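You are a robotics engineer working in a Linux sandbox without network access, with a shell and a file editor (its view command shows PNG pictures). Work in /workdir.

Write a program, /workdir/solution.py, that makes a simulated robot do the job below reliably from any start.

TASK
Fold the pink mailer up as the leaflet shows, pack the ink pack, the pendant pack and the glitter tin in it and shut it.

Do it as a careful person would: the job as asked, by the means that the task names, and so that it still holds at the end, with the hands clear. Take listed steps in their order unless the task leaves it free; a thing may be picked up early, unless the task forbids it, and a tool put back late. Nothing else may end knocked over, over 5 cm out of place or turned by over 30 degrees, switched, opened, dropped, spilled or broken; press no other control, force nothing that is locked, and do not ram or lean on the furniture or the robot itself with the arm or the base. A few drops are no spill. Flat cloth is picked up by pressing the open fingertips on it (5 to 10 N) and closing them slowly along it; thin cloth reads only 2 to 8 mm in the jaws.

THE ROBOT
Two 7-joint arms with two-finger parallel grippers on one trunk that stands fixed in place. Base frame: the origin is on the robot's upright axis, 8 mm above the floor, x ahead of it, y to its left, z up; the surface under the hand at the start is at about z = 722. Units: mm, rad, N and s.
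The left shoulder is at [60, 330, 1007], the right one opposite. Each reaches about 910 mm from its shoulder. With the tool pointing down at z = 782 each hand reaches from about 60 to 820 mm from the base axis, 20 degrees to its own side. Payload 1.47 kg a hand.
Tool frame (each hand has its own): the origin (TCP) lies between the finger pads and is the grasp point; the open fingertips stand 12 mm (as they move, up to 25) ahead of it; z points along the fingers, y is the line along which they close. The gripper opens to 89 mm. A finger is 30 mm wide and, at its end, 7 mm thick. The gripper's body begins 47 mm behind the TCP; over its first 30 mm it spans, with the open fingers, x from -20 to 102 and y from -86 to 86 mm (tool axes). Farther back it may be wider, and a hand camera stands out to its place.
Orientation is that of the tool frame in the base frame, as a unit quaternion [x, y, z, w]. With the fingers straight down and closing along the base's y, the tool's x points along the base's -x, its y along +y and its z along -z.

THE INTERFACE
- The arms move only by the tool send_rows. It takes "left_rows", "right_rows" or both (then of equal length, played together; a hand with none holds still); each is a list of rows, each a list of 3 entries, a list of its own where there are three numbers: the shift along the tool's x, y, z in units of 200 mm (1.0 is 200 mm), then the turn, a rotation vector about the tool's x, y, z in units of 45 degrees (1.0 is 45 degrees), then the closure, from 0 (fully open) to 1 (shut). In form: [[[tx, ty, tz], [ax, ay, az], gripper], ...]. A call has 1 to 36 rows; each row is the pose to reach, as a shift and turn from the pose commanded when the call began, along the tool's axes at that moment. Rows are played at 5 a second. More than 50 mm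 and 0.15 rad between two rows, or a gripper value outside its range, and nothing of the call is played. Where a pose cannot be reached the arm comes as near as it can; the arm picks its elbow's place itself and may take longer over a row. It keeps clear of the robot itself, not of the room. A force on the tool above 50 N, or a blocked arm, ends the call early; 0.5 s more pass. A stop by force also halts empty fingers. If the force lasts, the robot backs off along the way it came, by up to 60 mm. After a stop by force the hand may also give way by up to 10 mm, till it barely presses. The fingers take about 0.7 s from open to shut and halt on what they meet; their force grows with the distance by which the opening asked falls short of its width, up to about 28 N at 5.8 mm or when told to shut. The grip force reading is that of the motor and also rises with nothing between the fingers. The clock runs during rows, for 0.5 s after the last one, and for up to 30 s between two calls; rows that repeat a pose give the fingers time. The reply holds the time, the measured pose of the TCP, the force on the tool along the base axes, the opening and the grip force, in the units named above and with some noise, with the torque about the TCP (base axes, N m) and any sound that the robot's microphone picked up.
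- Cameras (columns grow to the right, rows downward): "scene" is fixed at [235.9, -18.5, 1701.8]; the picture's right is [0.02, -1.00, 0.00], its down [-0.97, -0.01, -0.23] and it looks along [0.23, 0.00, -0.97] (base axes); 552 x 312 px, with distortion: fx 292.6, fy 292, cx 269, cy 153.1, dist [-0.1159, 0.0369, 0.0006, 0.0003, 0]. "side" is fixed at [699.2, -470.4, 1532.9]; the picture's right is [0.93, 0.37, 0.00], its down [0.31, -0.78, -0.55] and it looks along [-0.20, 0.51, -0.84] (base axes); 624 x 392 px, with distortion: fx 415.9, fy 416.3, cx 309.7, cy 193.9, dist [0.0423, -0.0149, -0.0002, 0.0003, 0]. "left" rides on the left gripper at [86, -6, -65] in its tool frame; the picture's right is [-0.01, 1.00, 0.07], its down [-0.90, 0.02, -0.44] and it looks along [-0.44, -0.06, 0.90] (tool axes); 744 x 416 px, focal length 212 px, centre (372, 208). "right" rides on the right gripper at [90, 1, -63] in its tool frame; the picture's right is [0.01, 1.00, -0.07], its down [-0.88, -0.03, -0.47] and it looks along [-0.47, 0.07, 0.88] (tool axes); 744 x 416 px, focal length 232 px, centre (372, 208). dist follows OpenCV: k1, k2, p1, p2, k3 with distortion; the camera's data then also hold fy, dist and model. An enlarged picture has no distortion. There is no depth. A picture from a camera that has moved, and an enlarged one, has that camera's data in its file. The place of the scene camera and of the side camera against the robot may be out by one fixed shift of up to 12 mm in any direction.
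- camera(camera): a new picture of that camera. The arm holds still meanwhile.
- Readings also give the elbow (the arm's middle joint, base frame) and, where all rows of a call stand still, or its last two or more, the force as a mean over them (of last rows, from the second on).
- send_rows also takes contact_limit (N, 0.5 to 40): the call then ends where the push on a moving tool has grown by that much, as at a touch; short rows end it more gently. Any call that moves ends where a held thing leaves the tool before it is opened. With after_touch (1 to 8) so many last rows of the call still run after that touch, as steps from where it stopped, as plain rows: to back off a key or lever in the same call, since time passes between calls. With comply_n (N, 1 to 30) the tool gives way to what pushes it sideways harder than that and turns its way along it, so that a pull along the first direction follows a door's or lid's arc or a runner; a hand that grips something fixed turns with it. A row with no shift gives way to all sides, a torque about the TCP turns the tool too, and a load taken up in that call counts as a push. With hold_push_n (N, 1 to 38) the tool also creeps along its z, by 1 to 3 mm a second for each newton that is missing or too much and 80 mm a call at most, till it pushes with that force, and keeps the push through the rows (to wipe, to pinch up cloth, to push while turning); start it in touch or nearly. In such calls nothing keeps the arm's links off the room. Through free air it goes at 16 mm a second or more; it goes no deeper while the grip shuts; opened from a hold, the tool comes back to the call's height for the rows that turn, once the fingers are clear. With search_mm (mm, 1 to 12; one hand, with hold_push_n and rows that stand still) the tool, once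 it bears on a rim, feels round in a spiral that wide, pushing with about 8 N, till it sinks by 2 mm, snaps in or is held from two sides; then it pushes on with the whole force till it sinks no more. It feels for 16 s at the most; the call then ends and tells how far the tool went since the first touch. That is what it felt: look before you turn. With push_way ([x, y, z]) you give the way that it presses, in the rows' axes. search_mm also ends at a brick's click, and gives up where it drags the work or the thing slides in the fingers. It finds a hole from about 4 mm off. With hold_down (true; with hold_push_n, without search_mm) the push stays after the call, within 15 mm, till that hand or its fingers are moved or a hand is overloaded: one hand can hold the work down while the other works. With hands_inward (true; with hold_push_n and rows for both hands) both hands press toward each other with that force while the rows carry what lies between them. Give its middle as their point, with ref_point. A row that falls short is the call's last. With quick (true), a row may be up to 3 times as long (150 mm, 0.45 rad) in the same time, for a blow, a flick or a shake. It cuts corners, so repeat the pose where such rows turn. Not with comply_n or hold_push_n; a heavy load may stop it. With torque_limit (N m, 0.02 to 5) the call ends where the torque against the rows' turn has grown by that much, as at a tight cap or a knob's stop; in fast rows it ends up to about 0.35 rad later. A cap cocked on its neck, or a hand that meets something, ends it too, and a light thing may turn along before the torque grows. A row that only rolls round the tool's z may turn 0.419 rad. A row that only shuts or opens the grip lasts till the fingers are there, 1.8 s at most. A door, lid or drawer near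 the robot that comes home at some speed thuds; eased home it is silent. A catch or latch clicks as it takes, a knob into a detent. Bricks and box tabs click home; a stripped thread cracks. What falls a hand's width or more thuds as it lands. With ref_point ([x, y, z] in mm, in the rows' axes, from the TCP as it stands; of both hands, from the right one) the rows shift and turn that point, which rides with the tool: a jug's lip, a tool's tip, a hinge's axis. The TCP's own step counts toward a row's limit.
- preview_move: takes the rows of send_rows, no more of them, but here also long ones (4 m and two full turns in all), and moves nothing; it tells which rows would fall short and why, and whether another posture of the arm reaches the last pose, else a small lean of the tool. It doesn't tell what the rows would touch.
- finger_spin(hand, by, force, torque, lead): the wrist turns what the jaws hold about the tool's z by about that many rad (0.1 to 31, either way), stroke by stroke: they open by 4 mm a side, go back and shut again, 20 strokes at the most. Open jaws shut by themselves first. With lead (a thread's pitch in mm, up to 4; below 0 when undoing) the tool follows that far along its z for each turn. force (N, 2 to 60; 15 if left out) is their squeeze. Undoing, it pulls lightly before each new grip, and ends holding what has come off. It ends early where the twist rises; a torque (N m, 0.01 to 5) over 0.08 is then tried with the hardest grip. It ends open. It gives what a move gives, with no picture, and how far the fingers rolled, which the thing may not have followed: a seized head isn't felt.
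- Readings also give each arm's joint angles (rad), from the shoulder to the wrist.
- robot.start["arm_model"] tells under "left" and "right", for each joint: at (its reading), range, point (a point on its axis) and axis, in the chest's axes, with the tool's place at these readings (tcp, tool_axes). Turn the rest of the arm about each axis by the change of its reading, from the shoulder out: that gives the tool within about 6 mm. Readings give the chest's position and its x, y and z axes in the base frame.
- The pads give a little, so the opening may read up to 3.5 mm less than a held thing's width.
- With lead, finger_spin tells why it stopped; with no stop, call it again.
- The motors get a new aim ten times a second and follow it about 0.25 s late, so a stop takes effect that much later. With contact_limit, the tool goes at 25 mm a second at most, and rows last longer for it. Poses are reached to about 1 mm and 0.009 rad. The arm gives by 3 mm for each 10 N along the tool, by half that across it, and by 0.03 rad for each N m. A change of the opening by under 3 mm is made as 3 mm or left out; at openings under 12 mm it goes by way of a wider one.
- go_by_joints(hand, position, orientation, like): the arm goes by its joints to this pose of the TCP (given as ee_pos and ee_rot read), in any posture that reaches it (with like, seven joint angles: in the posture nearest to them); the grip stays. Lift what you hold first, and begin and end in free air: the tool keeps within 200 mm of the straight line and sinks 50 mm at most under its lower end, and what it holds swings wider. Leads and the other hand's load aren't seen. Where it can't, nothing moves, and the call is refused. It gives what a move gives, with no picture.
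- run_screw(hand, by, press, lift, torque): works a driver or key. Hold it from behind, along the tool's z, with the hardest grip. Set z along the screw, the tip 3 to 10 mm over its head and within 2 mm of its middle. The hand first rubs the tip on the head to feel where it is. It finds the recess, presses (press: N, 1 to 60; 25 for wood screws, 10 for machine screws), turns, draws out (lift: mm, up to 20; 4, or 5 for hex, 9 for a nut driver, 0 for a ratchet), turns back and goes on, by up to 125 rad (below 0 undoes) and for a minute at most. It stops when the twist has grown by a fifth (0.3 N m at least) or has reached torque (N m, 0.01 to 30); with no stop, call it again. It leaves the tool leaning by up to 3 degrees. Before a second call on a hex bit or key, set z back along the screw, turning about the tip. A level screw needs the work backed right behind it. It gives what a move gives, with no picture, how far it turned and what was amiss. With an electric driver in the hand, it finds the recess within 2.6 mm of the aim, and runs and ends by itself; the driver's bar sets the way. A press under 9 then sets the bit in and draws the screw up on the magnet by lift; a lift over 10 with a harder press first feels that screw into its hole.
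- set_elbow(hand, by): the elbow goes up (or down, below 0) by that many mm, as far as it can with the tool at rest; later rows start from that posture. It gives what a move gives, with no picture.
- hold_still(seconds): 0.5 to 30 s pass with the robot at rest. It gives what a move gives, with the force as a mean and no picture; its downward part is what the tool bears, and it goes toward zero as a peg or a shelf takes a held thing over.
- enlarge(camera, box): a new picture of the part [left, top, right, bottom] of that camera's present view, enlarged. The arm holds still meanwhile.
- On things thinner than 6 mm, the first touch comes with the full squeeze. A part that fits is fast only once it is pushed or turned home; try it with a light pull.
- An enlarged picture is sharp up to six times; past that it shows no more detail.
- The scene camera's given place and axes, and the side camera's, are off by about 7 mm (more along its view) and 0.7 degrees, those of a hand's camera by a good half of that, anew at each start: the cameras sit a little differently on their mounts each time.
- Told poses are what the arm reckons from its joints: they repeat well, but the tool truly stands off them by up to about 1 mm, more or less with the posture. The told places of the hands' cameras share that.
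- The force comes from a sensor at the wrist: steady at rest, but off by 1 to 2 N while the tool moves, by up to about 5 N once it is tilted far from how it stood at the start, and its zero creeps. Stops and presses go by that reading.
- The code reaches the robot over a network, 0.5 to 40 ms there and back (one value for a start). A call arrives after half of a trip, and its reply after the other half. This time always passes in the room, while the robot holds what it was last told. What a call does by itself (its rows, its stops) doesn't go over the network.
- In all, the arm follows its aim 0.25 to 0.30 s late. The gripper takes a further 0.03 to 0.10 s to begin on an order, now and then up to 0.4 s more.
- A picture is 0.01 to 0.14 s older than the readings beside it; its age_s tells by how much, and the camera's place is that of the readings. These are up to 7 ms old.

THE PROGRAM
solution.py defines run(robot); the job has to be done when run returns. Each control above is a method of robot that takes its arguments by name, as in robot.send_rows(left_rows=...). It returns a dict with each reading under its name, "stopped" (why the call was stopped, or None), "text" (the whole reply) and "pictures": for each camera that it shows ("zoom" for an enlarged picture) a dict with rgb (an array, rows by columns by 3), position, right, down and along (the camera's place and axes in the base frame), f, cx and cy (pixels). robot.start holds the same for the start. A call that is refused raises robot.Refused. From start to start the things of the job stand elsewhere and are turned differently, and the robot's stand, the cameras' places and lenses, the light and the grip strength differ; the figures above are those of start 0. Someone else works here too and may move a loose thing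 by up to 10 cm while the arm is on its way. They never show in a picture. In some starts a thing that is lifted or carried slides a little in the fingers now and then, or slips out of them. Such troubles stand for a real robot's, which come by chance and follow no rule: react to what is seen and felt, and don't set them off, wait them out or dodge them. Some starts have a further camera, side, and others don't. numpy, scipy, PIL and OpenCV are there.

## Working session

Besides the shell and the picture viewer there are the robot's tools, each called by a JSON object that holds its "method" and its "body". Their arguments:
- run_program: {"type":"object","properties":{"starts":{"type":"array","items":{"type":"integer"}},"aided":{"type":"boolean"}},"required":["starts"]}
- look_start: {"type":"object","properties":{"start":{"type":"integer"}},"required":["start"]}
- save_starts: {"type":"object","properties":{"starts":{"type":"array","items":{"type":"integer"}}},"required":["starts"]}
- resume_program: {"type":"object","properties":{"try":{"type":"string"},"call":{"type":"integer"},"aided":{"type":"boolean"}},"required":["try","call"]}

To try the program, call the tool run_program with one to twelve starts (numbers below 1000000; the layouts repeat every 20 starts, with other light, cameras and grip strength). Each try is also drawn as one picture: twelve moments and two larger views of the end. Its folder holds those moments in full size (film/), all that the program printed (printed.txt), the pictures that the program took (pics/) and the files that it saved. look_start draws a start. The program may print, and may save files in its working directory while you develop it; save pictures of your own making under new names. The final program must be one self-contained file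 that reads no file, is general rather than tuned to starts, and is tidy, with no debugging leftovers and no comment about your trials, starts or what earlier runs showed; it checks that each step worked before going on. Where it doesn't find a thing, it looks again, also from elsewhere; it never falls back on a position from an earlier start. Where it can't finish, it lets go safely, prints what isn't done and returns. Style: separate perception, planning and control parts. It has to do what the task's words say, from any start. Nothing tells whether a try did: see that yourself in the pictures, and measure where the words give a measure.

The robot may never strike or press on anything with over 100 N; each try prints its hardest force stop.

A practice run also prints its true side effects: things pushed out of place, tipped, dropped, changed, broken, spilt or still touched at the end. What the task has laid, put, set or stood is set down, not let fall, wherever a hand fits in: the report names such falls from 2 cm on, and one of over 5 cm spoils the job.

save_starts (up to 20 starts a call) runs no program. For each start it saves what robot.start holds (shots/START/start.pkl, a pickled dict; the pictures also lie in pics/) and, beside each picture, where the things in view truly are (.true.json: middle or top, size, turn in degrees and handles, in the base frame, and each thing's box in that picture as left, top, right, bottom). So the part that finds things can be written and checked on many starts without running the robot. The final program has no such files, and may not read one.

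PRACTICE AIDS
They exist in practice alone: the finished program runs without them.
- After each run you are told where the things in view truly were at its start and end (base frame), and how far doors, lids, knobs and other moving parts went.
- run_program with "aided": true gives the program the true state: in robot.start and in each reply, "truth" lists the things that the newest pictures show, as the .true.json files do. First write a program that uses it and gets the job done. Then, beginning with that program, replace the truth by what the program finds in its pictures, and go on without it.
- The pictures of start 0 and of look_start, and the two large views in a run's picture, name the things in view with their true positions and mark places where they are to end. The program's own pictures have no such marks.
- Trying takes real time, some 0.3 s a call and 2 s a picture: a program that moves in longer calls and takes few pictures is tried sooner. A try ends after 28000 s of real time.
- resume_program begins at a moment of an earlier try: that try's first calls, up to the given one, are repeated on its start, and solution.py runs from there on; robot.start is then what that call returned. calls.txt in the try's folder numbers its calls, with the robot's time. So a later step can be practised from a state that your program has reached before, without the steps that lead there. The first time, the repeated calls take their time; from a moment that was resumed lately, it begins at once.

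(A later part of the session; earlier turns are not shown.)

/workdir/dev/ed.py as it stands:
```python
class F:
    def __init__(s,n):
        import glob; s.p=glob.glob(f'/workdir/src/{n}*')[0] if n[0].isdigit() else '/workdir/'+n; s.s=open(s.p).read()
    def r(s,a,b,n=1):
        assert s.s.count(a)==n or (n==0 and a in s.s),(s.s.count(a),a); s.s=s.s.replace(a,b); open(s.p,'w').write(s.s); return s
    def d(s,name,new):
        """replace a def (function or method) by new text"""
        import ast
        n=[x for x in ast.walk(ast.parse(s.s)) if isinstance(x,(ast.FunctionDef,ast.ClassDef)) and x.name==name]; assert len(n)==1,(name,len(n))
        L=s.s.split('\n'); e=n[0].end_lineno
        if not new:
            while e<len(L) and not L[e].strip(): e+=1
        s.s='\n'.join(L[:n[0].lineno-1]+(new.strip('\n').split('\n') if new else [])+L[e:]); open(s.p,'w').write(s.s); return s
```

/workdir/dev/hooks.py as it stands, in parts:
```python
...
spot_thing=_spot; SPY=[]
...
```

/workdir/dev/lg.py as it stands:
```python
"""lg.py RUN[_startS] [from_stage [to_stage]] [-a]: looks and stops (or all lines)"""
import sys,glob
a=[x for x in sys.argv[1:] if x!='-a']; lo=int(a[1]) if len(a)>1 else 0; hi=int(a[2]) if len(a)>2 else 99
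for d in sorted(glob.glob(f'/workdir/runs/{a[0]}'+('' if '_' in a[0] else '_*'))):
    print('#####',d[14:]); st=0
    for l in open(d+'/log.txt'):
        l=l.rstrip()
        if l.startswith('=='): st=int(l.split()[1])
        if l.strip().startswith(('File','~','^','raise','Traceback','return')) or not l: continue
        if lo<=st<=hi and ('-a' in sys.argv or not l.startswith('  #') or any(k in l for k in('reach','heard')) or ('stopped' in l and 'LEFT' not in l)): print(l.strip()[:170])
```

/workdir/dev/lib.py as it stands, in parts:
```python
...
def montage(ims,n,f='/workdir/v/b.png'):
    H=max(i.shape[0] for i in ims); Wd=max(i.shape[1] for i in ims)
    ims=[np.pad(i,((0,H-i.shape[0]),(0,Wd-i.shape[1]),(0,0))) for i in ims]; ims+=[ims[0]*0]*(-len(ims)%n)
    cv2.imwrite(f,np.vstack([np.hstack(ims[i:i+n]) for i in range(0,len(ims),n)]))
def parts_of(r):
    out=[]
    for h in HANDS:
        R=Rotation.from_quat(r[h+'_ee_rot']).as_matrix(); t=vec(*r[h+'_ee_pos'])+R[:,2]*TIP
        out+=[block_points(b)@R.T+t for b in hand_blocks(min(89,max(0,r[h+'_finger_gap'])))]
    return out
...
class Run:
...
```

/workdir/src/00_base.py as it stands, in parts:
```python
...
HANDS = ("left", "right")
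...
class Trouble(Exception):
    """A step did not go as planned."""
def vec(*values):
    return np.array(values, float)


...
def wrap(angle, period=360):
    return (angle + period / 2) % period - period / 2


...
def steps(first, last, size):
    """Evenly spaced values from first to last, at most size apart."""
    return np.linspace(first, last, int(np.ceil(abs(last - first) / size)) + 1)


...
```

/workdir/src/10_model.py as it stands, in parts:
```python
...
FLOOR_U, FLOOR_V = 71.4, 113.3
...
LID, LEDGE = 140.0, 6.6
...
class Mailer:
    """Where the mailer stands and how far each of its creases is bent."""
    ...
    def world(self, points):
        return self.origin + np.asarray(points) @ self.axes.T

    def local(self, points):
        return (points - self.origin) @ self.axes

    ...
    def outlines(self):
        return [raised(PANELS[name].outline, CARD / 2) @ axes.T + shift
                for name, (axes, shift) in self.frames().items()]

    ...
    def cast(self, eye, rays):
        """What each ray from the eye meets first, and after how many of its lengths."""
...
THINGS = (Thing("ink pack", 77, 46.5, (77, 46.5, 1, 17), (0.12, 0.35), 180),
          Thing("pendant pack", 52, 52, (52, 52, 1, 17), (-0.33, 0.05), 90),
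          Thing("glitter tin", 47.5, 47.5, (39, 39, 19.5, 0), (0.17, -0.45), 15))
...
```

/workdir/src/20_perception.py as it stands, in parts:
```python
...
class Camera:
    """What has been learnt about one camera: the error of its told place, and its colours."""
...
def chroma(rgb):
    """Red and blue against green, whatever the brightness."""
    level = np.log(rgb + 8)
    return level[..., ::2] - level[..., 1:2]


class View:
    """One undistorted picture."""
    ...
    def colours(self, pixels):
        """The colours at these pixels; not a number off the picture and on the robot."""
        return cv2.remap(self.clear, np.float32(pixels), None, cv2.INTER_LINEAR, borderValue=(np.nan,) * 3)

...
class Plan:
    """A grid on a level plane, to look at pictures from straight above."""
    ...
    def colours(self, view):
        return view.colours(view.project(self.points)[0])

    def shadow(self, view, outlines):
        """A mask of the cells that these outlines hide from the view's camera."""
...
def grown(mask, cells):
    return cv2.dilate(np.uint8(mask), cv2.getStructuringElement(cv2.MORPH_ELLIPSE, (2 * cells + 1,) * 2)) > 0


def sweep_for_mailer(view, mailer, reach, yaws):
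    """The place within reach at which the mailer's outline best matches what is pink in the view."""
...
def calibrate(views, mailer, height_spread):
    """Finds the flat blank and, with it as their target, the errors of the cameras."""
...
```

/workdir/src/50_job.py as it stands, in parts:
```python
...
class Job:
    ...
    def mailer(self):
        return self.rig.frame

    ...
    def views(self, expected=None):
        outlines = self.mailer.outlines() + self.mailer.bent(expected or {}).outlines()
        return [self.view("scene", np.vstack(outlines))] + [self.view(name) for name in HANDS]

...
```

```bash
cd /workdir && cp -r src src_039; python3 dev/lg.py 039_start3 9 -a | cut -c1-110; python3 dev/lg.py 039_start16 8 -a | grep -v -E "pendant|glitter" | head -28| cut -c1-110; cat > dev/q.py <<'EOF'
import numpy as np,sys
for l in open(f'/workdir/runs/{sys.argv[1]}/q.txt'):
    l=l.split()
    if int(sys.argv[3])<=int(l[0])<=int(sys.argv[4]): q=np.degrees(np.array(l[-14:],float)).round().astype(int).tolist(); print(l[0],l[1][:14],*(q[:7] if sys.argv[2]=='l' else q[7:]))
EOF
python3 dev/q.py 039_start12 l 205 224; python3 dev/q.py 039_start18 l 42 50; python3 dev/lg.py 039_start18 -a | grep "^#50"
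```

```text
##### 039_start3
== 9 bending the flap and the wings call 314 t=443.4 first=left
#317 LOOK bend_lid_flaps c0.81 431,18,728 4.1 err -1.5,-0.8 0.1 LFE=83/90 LWT=93/88 RFE=83/90 RBE=85/90 RWT=10
#318 bend_lid_flaps l -28,110,100 F 1,1,-1 gap 34.7
#319 grip_side_wall l -4,110,26 F 2,0,2 gap 9.7
#320 bend_lid_flaps l -2,110,26 F 1,0,-1 gap 9.7
#321 bend_flap r 73,175,268 F 0,-0,0 gap 35.6
#324 LOOK bend_flap c0.78 461,20,728 -0.1 err -1.9,-0.1 -0.1 L=-7/-1 LFE=83/90
#325 bend_flap r 85,68,239 F 0,0,0 gap 35.6
#326 bend_flap r 52,68,213 e -7.9,-0.4,22.8 F -1,0,2 gap 6.9 stopped in row 22 (right hand): LEFT
#327 bend_flap r 59,67,191 F -2,-0,3 gap 6.0
#328 bend_flap r 58,68,222 F 0,-0,-0 gap 35.6
#329 bend_flap r 41,231,190 F 0,0,0 gap 35.6
#332 LOOK bend_flap c0.73 463,22,728 0.1 err 0.2,2.1 0.1 TF=66 LFE=83/90 RWT=103/91
#333 sweep_wing r 106,136,131 F 0,0,-0
#334 sweep_wing r 32,94,131 e -0.8,2.2,-0.2 F 0,3,0
#335 sweep_wing r 36,199,170 F -0,0,-0
#338 LOOK sweep_wing c0.83 463,22,728 0.2 err -0.2,1.6 0.2 LFE=83/90 RWT=104/91 RLW=57/58
#339 pinch_wing r 53,160,139 F 0,-0,0 gap 47.6
#340 pinch_wing r 55,65,140 F -0,1,-0 gap 44.9
#341 pinch_wing r 68,64,139 F -0,-1,0 gap 12.0
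#342 bend_lid_flaps r 55,68,139 F 0,1,-0 gap 44.4
#343 bend_lid_flaps r -40,189,150 F 0,-0,-0 gap 54.7
#346 LOOK bend_lid_flaps c0.87 462,20,728 0.2 err -0.9,0.5 0.2 LFE=83/90 RFE=82/90 RWT=102/91 RLW=87/88
#347 bend_lid_flaps l -3,111,26 F 1,1,-1 gap 35.2
#348 bend_lid_flaps l -20,209,150 F -0,0,1 gap 35.2
#349 grip_front_wall r -71,46,37 F -0,-0,-0 gap 43.7
#350 grip_front_wall r -72,44,37 F -1,1,4 gap 2.8
#353 LOOK grip_front_wall c0.80 461,21,728 0.2 err -1.0,0.7 0.2 FW=90/90 LFE=83/90 RFE=85/90 RBE=85/90 RWT=101
#354 sweep_wing l 107,136,131 F -0,0,3 oF -1,1,4
#355 sweep_wing l 34,93,131 e 1.3,2.1,-0.1 F -0,4,2 oF -0,2,4
#356 sweep_wing l 36,199,170 F -0,1,3 oF -1,1,4
#359 LOOK sweep_wing c0.80 461,21,728 0.1 err 0.3,0.5 0.1 LFE=83/90 LWT=92/88 LLW=56/57 RFE=84/90 RBE=85/90 RW
== 10 shutting the lid call 359 t=508.2 first=left
#360 pinch_wing l 53,161,155 F 0,1,3 gap 47.6
#361 pinch_wing l 55,73,156 F -1,2,4 gap 44.9
#362 pinch_wing l 69,73,156 F -0,2,3 gap 10.8 oF -1,2,4
#363 leave_front_wall r -73,46,36 F 0,-0,0 gap 43.9 oF -0,1,3
#364 leave_front_wall r -72,69,108 F 0,-0,0 gap 43.9 oF -0,1,3
#367 LOOK leave_front_wall c0.76 464,19,728 -0.4 err 1.7,1.2 -0.4 FW=84/90 LBE=85/90 LWT=94/88 RFE=83/90 RWT=9
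#368 shut_lid r -61,200,240 F -1,-0,-0 oF -0,1,3
#369 shut_lid l 2,72,124 e -0.8,-1.0,2.9 F 0,2,6 gap 11.3
#372 LOOK shut_lid c0.78 459,14,728 1.5 err -0.3,-0.5 -0.5 L=46/46 LFE=84/90 LBE=85/90
#373 shut_lid r -28,-12,134 F 0,-0,-0 oF 0,1,5
#374 shut_lid r -9,-13,114 e 1.4,-1.5,3.1 F -2,-1,5 gap 77.5
#375 shut_lid r -14,-12,106 e 5.2,-0.5,23.8 F -2,1,3 gap 77.3 oF 2,2,4 stopped in row 3 (left hand): LEFT
#375 shut_lid l 1,74,115 e 10.7,1.1,19.8 F 2,2,4 gap 10.8 stopped in row 3 (left hand): LEFT
#376 shut_lid r -20,-12,82 F -3,0,3 gap 77.5 oF 3,2,3
#376 shut_lid l -10,74,96 F 3,2,3 gap 10.8 oF -3,0,3
#377 shut_lid l -11,73,94 F 2,2,4 gap 16.8 oF -3,1,4
#378 shut_lid l -34,150,102 F 0,2,2 gap 15.6 oF -1,-1,4
#379 shut_lid r -42,-12,64 F 0,1,4
#380 shut_lid r -39,-12,57 e 4.2,-0.1,3.9 F 3,1,10
#381 shut_lid r -44,-12,73 e -4.7,0.1,-5.5 F -0,-0,-0
#382 shut_lid r -39,-12,128 F -0,-0,-0
#383 shut_lid l -9,240,190 F -0,0,1 gap 15.6
#383 shut_lid r -10,239,190 F 0,0,-0
#386 LOOK shut_lid c0.87 457,17,728 3.7 err 0.0,-1.1 -0.3 L=89 LFE=83/90 LBE=83/90 RFE=82/90 RIW=83/89
##### 039_start16
== 8 packing the things call 218 t=330.5 first=right
#221 LOOK pack c0.74 362,-9,722 -1.5 err 0.0,0.1 0.5 LFE=84/90 LBE=81/90
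SPOT scene ink pack 0.73 err -1.0,0.1 -2
SPOT left ink pack 0.63 err -259.0,81.1 70
SPOT right ink pack 0.51 err -352.0,372.1 79
#225 pick_up r 109,295,116 F 0,-0,-0 q7=-171 el 153,-321,1289
#226 pick_up r 310,220,65 e 0.6,1.9,-0.1 F -0,0,-0
SPOT right ink pack 0.18 err 13.0,-44.9 -2
#228 pick_up r 309,220,33 F -0,0,-0
#229 pick_up r 110,293,32 e -0.4,-1.9,-0.8 F 0,0,-0
#230 pack r -10,239,190 F 0,-0,-0
#233 LOOK pack c0.77 362,-9,722 -1.6 err 0.2,0.0 0.4 LFE=83/90
SPOT scene ink pack 0.78 err 1.1,-1.1 1
SPOT left ink pack 0.62 err -205.9,19.9 73
SPOT right ink pack 0.48 err -292.9,310.9 73
#237 pick_up r 110,294,116 F 0,0,-0 q7=-168 el 156,-326,1289
#238 pick_up r 257,159,66 F 0,0,0
SPOT right ink pack 0.18 err 11.1,-45.1 1
#240 pick_up r 257,159,33 F -0,-0,0
#241 pick_up r 109,294,33 F 0,-0,0
#242 pack r -9,239,190 F -0,0,-0
#245 LOOK pack c0.76 362,-9,722 -1.5 err 0.1,0.0 0.5 LFE=83/90 LBE=81/90
SPOT scene ink pack 0.79 err 1.1,-1.0 1
SPOT left ink pack 0.64 err -205.9,20.0 73
SPOT right ink pack 0.50 err -295.9,311.0 73
#249 pick_up r 110,295,115 F 0,0,-0 q7=-168 el 156,-326,1289
#250 pick_up r 257,160,65 F 0,0,-0
208 start_roll -37 41 28 101 1 73 -22
209 start_roll -55 -3 45 144 54 62 -73
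210 start_roll -50 -3 48 148 61 49 -72
211 finish_roll -74 -14 103 156 74 11 -58
212 finish_roll -74 -14 103 156 75 10 -59
213 finish_roll -74 -15 106 156 78 8 -59
214 finish_roll -71 -15 100 157 72 10 -56
215 finish_roll -72 -14 100 157 72 10 -57
216 finish_roll -67 -41 98 155 109 30 -78
217 finish_roll -67 -41 98 155 110 31 -80
218 finish_roll -69 -43 100 154 112 33 -80
219 finish_roll -67 -44 97 155 111 34 -79
223 lock_second_si -66 -44 97 155 109 34 -78
224 lock_second_si -54 -42 84 159 99 33 -71
42 raise_front_wa -102 12 107 129 -5 41 -27
43 raise_front_wa -102 12 107 129 -5 41 -28
44 pin -102 12 107 129 -5 41 -27
45 pin -102 12 107 129 -5 41 -27
46 pin -102 12 107 129 -5 41 -27
50 push_front_wal -139 27 159 179 16 15 -29
#50 push_front_wall l -164,25,48 e -2.0,0.1,32.3 F 0,-0,0 oF 2,1,33  left hand out of reach, approached as far as the arm can: row 10 (row 10: the arm would meet the robo
```

```bash
cd /workdir && python3 - <<'EOF'
exec(open('/workdir/dev/lib.py').read())
r=Run('039_start16'); a=cv2.imread(r.f[227]); b=cv2.imread(r.f[239])
r=Run('039_start3'); c=[cv2.imread(r.f[n]) for n in (315,384,385,386)]
fit=lambda i:cv2.resize(i,None,fx=min(500/i.shape[1],300/i.shape[0]),fy=min(500/i.shape[1],300/i.shape[0]),interpolation=cv2.INTER_AREA)
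montage([fit(i) for i in [a,b]+c],3)
EOF
```

```text
(no output)
```

View /workdir/v/b.png

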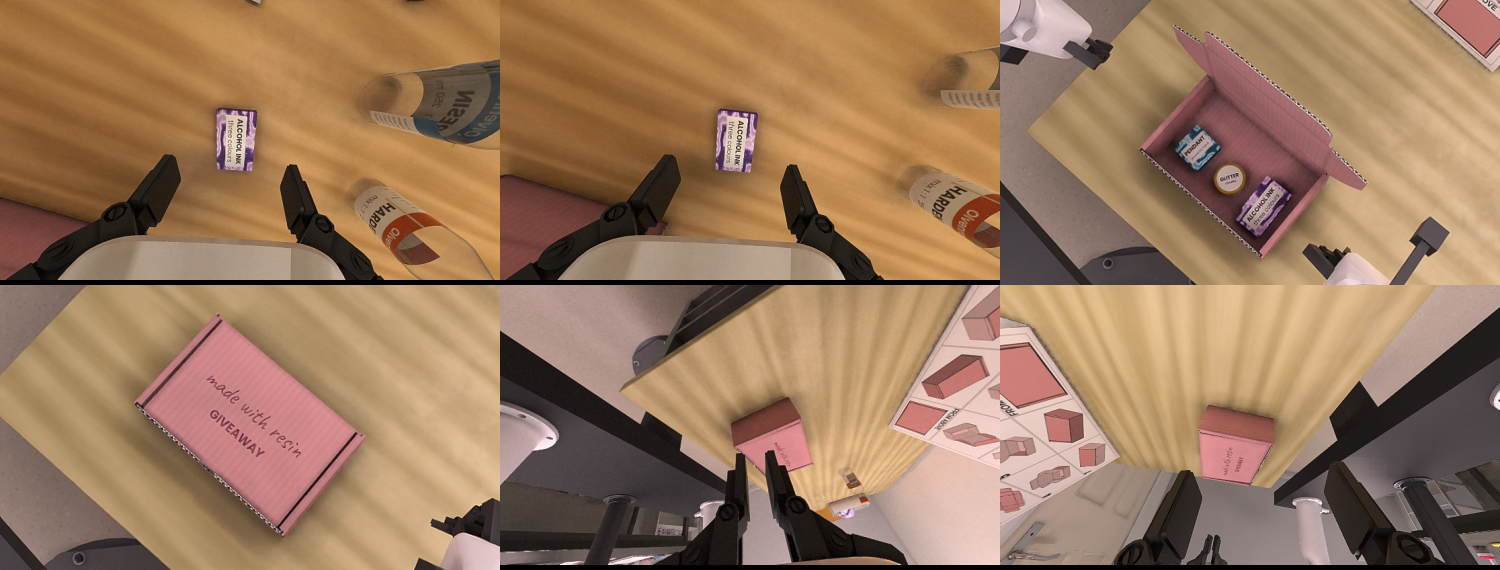

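```bash
cd /workdir && python3 - <<'EOF'
exec(open('/workdir/dev/lib.py').read())
for n in ('039_start16','039_start3','039_start12','039_start18','037_start1','037_start15','036_start10'):
    r=Run(n)
    for k,c in r.cams.items():
        ct=np.linalg.inv(c.unmix) if np.linalg.matrix_rank(c.unmix)==2 else np.linalg.pinv(c.unmix)
        if k!='left': print(n[4:],k,'grey',c.grey,'card',ct[0]+c.grey,'table',ct[1]+c.grey)
r=Run('039_start16'); a=np.float32(cv2.imread(r.f[227])[...,::-1]); ch=chroma(a)
for nm,(x0,x1,y0,y1) in dict(table=(250,300,150,250),far=(20,80,20,80),item=(328,376,168,248),body=(250,450,370,410),card=(5,40,300,340)).items(): print(nm,np.percentile(ch[y0:y1,x0:x1].reshape(-1,2),(15,50,85),axis=0).T.tolist().__repr__()[:0],np.percentile(ch[y0:y1,x0:x1].reshape(-1,2),(15,50,85),axis=0).T.ravel())
EOF
```

```text
start16 scene grey [ 0.1  -0.12] card [ 0.38 -0.04] table [ 0.29 -0.45]
start16 right grey [ 0.29 -0.46] card [ 0.36 -0.02] table [ 0.11 -0.16]
start3 scene grey [ 0.12 -0.03] card [0.37 0.02] table [ 0.17 -0.27]
start3 right grey [ 0.14 -0.03] card [0.38 0.02] table [ 0.17 -0.26]
start12 scene grey [-0.01 -0.18] card [ 0.3  -0.08] table [ 0.16 -0.27]
start12 right grey [ 0.25 -0.3 ] card [ 0.31 -0.07] table [ 0.1  -0.24]
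start18 scene grey [ 0.02 -0.13] card [ 0.29 -0.07] table [ 0.18 -0.28]
start18 right grey [ 0.03 -0.15] card [ 0.29 -0.07] table [ 0.18 -0.3 ]
start1 scene grey [ 0.05 -0.1 ] card [ 0.32 -0.02] table [ 0.13 -0.46]
start1 right grey [ 0.07 -0.1 ] card [ 0.33 -0.01] table [ 0.13 -0.46]
start15 scene grey [-0.01 -0.06] card [0.26 0.04] table [ 0.11 -0.37]
start15 right grey [ 0.03 -0.1 ] card [0.27 0.04] table [ 0.12 -0.37]
start10 scene grey [ 0.11 -0.08] card [0.38 0.03] table [ 0.19 -0.41]
start10 right grey [ 0.12 -0.12] card [0.39 0.02] table [ 0.2  -0.41]
table  [ 0.29  0.31  0.34 -0.51 -0.47 -0.38]
far  [ 0.32  0.34  0.36 -0.58 -0.54 -0.51]
item  [ 0.08  0.13  0.36 -0.11 -0.07  0.44]
body  [ 0.11  0.12  0.13 -0.14 -0.13 -0.12]
card  [ 0.48  0.51  0.52 -0.13 -0.1  -0.08]
```

```bash
cd /workdir && python3 - <<'EOF'
exec(open('/workdir/dev/ed.py').read())
F('20').d('learn_colours','''
def learn_colours(views, mailer):
    """Takes the colours of card and table from views of the blank. Each camera has its own cast."""
    plan = Plan(mailer.world((100, 0, 0)), 330, 4)
    by_lid, table = mailer.local(plan.points)[..., 0] > FLOOR_U, []
    for view in views:
        tints, inside = chroma(plan.colours(view)), plan.shadow(view, mailer.outlines()) > 0
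        shown = ~np.isnan(tints[..., 0])
        card = tints[shown & ~grown(~inside, 4)]
        if len(card) < 100:
            raise Trouble(f"the {view.camera.name} camera doesn't show the blank")
        view.camera.grey = np.median(card, axis=0) - PINK
        table.append(tints[shown & by_lid & grown(inside, 12) & ~grown(inside, 4)] - view.camera.grey)
    for view in views:
        view.camera.unmix = np.linalg.pinv([PINK, np.median(np.vstack(table), axis=0)], 0.08)
''')
F('10').r('LID, LEDGE = 140.0, 6.6\n','LID, LEDGE = 140.0, 6.6\nPINK = (0.27, 0.085)         # red and blue against green, as logarithms\n')
F('50').r('''        for view in views[3:6]:
            learn_colours(view, self.mailer)
''','''        learn_colours(views[3:6], self.mailer)
''')
EOF
cat >> dev/lib.py <<'EOF'
def shot(i):
    st=pickle.load(open(f'/workdir/shots/{i}/start.pkl','rb')); vs=[]
    T={t['name']:t for g in glob.glob(f'/workdir/shots/{i}/pics/*.true.json') for t in json.load(open(g))['things']}
    for c in ('scene',)+HANDS:
        p=dict(st['pictures'][c])
        if p.get('dist') is not None:
            K=np.array([[p['f'],0,p['cx']-.5],[0,p['f'],p['cy']-.5],[0,0,1.]]); p['rgb']=cv2.undistort(np.uint8(p['rgb']),K,np.array(p['dist']))
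        vs.append(View(Camera(c),p,parts_of(st)))
    t=T['pink mailer']; return st,vs,T,Mailer((*t['centre'][:2],t['foot_top_z'][0]),t['yaw']+90)
EOF
cat > dev/shots.py <<'EOF'
exec(open('/workdir/dev/lib.py').read())
for i in range(int(sys.argv[1]),int(sys.argv[2])):
    st,vs,T,M=shot(i); tip=(vec(*st['left_ee_pos'])+st['right_ee_pos'])/2-W*295
    sc,m=sweep_for_mailer(vs[0],Mailer(tip,0),300,steps(-60,60,3)); learn_colours(vs,m); out=[]
    m2=calibrate(vs,Mailer((*m.origin[:2],M.origin[2]),m.yaw),.05)
    for th,v in zip(THINGS,(vs[2],vs[1],vs[1])):
        c=vec(*T[th.name]['centre'][:2],M.origin[2]); s=spot_thing(v,th,c,110,2); out.append('%.2f/%.0f'%(s.score,np.linalg.norm(s.foot-c)))
    print(i,'%.2f'%sc,int(np.linalg.norm((m.origin-M.origin)[:2])),int(m.yaw-M.yaw),'%.0f'%np.linalg.norm(m2.origin-M.origin),np.linalg.pinv(vs[0].camera.unmix)[1],*out)
EOF
python3 dev/shots.py 0 24
```

```text
0 0.25 7 2 0 [ 0.26 -0.23] 0.89/2 0.77/0 0.60/4
1 0.42 26 0 3 [ 0.09 -0.38] 0.86/3 0.68/0 0.97/2
2 0.31 4 -1 1 [ 0.19 -0.22] 0.83/2 0.75/0 0.96/3
3 0.36 10 1 4 [ 0.07 -0.24] 0.92/4 0.94/6 0.96/4
4 0.42 13 0 4 [ 0.19 -0.34] 0.71/6 0.87/3 0.94/2
5 0.32 12 1 1 [ 0.07 -0.31] 0.90/3 0.72/4 0.96/3
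6 0.32 14 0 3 [ 0.24 -0.27] 0.72/2 0.98/4 0.94/4
7 0.37 7 2 2 [ 0.23 -0.35] 0.88/3 0.95/3 0.86/0
8 0.35 18 0 3 [ 0.19 -0.4 ] 0.58/6 0.78/4 0.90/4
9 0.50 24 0 4 [ 0.11 -0.39] 0.95/2 0.88/4 0.90/4
10 0.46 17 -1 3 [ 0.06 -0.43] 0.93/4 0.67/4 0.97/4
11 0.53 7 0 2 [ 0.12 -0.55] 0.67/4 0.96/2 0.95/2
12 0.21 54 13 47 [ 0.26 -0.04] 0.85/6 0.81/11 0.91/6
13 0.43 20 -2 3 [ 0.1  -0.34] 0.79/2 0.76/4 0.98/4
14 0.34 4 -1 2 [ 0.18 -0.4 ] 0.73/4 0.78/2 0.96/2
15 0.42 14 0 4 [ 0.13 -0.34] 0.88/2 0.88/4 0.89/2
16 0.37 20 -2 2 [ 0.22 -0.32] 0.74/3 0.93/2 0.93/4
17 0.33 6 0 2 [ 0.18 -0.33] 0.73/4 0.81/2 0.95/2
18 0.26 11 1 2 [ 0.17 -0.15] 0.93/3 0.83/0 0.98/0
19 0.39 16 1 3 [ 0.09 -0.27] 0.85/4 0.81/0 0.97/3
20 0.17 6 -1 4 [ 0.26 -0.27] 0.72/3 0.75/6 0.66/7
21 0.42 10 0 3 [ 0.19 -0.31] 0.84/4 0.69/3 0.95/3
22 0.38 13 -1 1 [ 0.09 -0.26] 0.91/2 0.74/2 0.93/0
23 0.47 9 1 2 [ 0.05 -0.34] 0.89/4 0.89/2 0.90/3
```

```bash
cd /workdir && cat > dev/items.py <<'EOF'
exec(open('/workdir/dev/lib.py').read())
a=sys.argv[1:]
for d in sorted(glob.glob(f'/workdir/runs/{a[0]}'+('' if '_' in a[0] else '_*'))):
    r=Run(d.split('/')[-1]); last={}; print(d[14:])
    for l in r.L:
        T=l['truth']; t=T.get('pink mailer')
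        if not t: continue
        m=Mailer(t['centre'],t['yaw']+90)
        for th in THINGS:
            if th.name in T:
                c=vec(*T[th.name]['centre']); p=m.local(c); inside=abs(p[0])<70 and abs(p[1])<110; k=p if inside else c
                if th.name not in last or np.linalg.norm(k-last[th.name])>2: print(' ',l['n'],l['where'],th.name,p.round(1),round(wrap(T[th.name]['yaw']-m.yaw,th.period)),T[th.name].get('size') if th.name not in last else ''); last[th.name]=k
EOF
python3 dev/items.py 039_start3; python3 dev/items.py 039_start12; python3 dev/lg.py 039_start3 8 8 -a | grep -E "set_in|pack " | grep -v SPOT | cut -c1-80; python3 dev/lg.py 039_start3 6 7 -a | grep -E "finish_roll"| cut -c1-100
```

```text
039_start3
  21 pin ink pack [ 243.3 -305.4    7. ] 79 [77.0, 46.0, 17.0]
  21 pin pendant pack [308.6 210.9   7. ] -35 [50.0, 50.0, 16.0]
  21 pin glitter tin [130.5 206.4   7. ] 7 [46.0, 46.0, 17.0]
  237 set_in ink pack [ -25.6 -194.7   35. ] 0 
  248 pack ink pack [-17.6 -64.9  10. ] 2 
  262 set_in pendant pack [-27.5 194.4   7. ] 0 
  283 set_in pendant pack [-23.5 194.1  35. ] 0 
  294 pack pendant pack [-16.6  64.3  10. ] -3 
  308 set_in glitter tin [-24.4 195.2  35. ] -3 
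  317 bend_lid_flaps ink pack [-17.7 -66.9  10. ] 2 
  317 bend_lid_flaps glitter tin [-18.3  -3.7  10. ] -3 
  324 bend_flap pendant pack [-16.  69.  10.] -4 
  353 grip_front_wall pendant pack [-16.  60.  10.] -2 
  386 shut_lid ink pack [-20.9 -69.7  10. ] 2 
  386 shut_lid glitter tin [-20.3  -3.6  10. ] -3 
039_start12
  21 pin ink pack [ 303.3 -257.3    7. ] 6 [77.0, 46.0, 17.0]
  21 pin pendant pack [334.3 128.8   7. ] 20 [50.0, 50.0, 17.0]
  21 pin glitter tin [137.4 212.3   6. ] 0 [47.0, 47.0, 16.0]
  43 lift_front_edge pendant pack [331.4 131.    7. ] 19 
#223 LOOK pack c0.72 430,20,728 3.9 err -1.1,-0.1 -0.1 LFE=83/90 RFE=83/90 RBE=8
#234 set_in r -25,195,33 F 0,-0,-0 gap 45.3
#237 LOOK set_in c0.72 431,20,728 3.9 err -0.4,-0.3 -0.1 LFE=83/90 RFE=82/90 RBE
#238 set_in r -18,36,31 F -0,-0,-0 gap 45.3
#239 set_in r -17,37,9 e 0.8,0.2,4.5 F 0,-0,0 gap 45.3 TOUCH
#240 set_in r -17,37,9 F 0,-0,0 gap 51.3
#241 set_in r -19,37,33 F -0,-1,0 gap 51.3
#242 set_in r -18,-5,12 F -0,0,0
#243 set_in r -18,30,12 F -0,-0,-0
#244 set_in r -28,0,106 F -0,-1,0
#245 pack r -10,241,190 F 1,-0,0
#248 LOOK pack c0.77 431,19,728 4.2 err -1.4,-0.2 0.2 LFE=84/90 RFE=84/90 RWT=96
#259 set_in l -24,195,33 F 0,0,-0 gap 48.8
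#262 LOOK set_in c0.75 430,18,728 4.2 err -1.6,-0.5 0.2 LFE=83/90 LBE=85/90 RFE=
#263 set_in l -25,193,40 e -6.7,158.6,9.2 F 0,0,-1 gap 41.6 stopped in row 1 (le
#264 set_in l -18,34,32 F 0,-0,-0 gap 41.6
#265 set_in l -24,35,96 F 1,0,-0 gap 41.6
#266 pack l -10,240,189 F 1,0,-1
#269 LOOK pack c0.77 431,18,728 4.2 err -1.5,-0.6 0.2 LFE=83/90 LBE=84/90 LWT=93
#280 set_in l -24,195,34 F 0,1,-1 gap 49.2
#283 LOOK set_in c0.76 430,18,728 4.1 err -1.7,-0.6 0.1 LFE=83/90 LBE=85/90 LWT=
#284 set_in l -17,34,32 F 0,0,-1 gap 49.2
#285 set_in l -18,34,9 e 0.0,-0.2,4.4 F 1,0,-1 gap 49.2 TOUCH
#286 set_in l -17,35,9 F 0,-0,-1 gap 55.2
#287 set_in l -19,34,33 F 0,0,-0 gap 55.2
#288 set_in l -18,-9,11 F 0,0,-0
#289 set_in l -18,27,11 F 0,-0,-0
#290 set_in l -28,-0,106 F 0,0,-1
#291 pack l -10,239,190 F 0,-0,-0
#294 LOOK pack c0.79 432,18,728 4.1 err -0.4,-0.7 0.1 LFE=83/90 LWT=94/88 RFE=83
#305 set_in l -24,196,33 F 0,0,-1 gap 46.5
#308 LOOK set_in c0.78 431,18,728 4.1 err -1.5,-0.5 0.1 LFE=83/90 LWT=94/88 RFE=
#309 set_in l -19,-4,32 F 0,-0,-1 gap 46.5
#310 set_in l -17,-3,9 e 0.7,0.3,4.7 F 1,0,-0 gap 46.5 TOUCH
#311 set_in l -17,-3,9 F 0,-0,-1 gap 52.9
#312 set_in l -19,-4,33 F 0,-0,-1 gap 52.9
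#313 set_in l -28,1,106 F 0,0,-1 gap 52.9
#314 pack l -9,240,190 F 1,0,-0
#189 finish_roll l -21,103,24 e 0.8,-4.9,5.5 F -0,-5,12 gap 22.1 oF -0,0,6
#190 finish_roll l -22,111,23 e 0.6,2.1,-1.0 F 1,-4,10 gap 9.7 oF 0,-1,7
#191 finish_roll l -23,114,20 e -0.5,3.9,-4.9 F 0,-3,1 gap 14.0 oF 0,-1,7  heard: click, click
#192 finish_roll l -3,111,24 e -0.1,1.2,-1.6 F 1,1,-0 gap 13.1 oF 0,-1,7
#193 finish_roll l -3,111,26 F 0,2,-1 gap 10.3 oF 0,-0,7
#194 finish_roll l -4,110,16 e -1.4,-0.2,10.6 F 0,3,2 gap 10.8 oF 0,1,4 TOUCH
#195 finish_roll l -2,110,26 F 1,0,-1 gap 34.7 oF -0,0,4
#198 LOOK finish_roll c0.85 431,20,729 3.8 err -0.4,0.5 -0.2 LFE=84/90 LBE=81/90 RFE=86/81
#209 finish_roll r -22,103,23 e 0.4,-4.3,4.5 F -2,-4,14 gap 23.2
#210 finish_roll r -22,111,23 e 0.6,1.9,-1.2 F -1,-1,12 gap 9.7
#211 finish_roll r -22,113,20 e 0.3,3.3,-4.1 F 0,-3,1 gap 13.6  heard: click, click
#212 finish_roll r -3,111,25 F -0,-1,0 gap 13.1
#213 finish_roll r -3,110,25 F -0,-2,-0 gap 10.8
#214 finish_roll r -3,110,16 e -0.3,-0.4,10.7 F -1,1,4 gap 10.3 TOUCH
#215 finish_roll r -3,111,26 F 0,0,-0 gap 34.5
#218 LOOK finish_roll c0.69 429,20,729 4.0 err -2.2,0.5 0.0 LFE=84/90 LBE=81/90 RFE=82/90 RBE=82/90
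```

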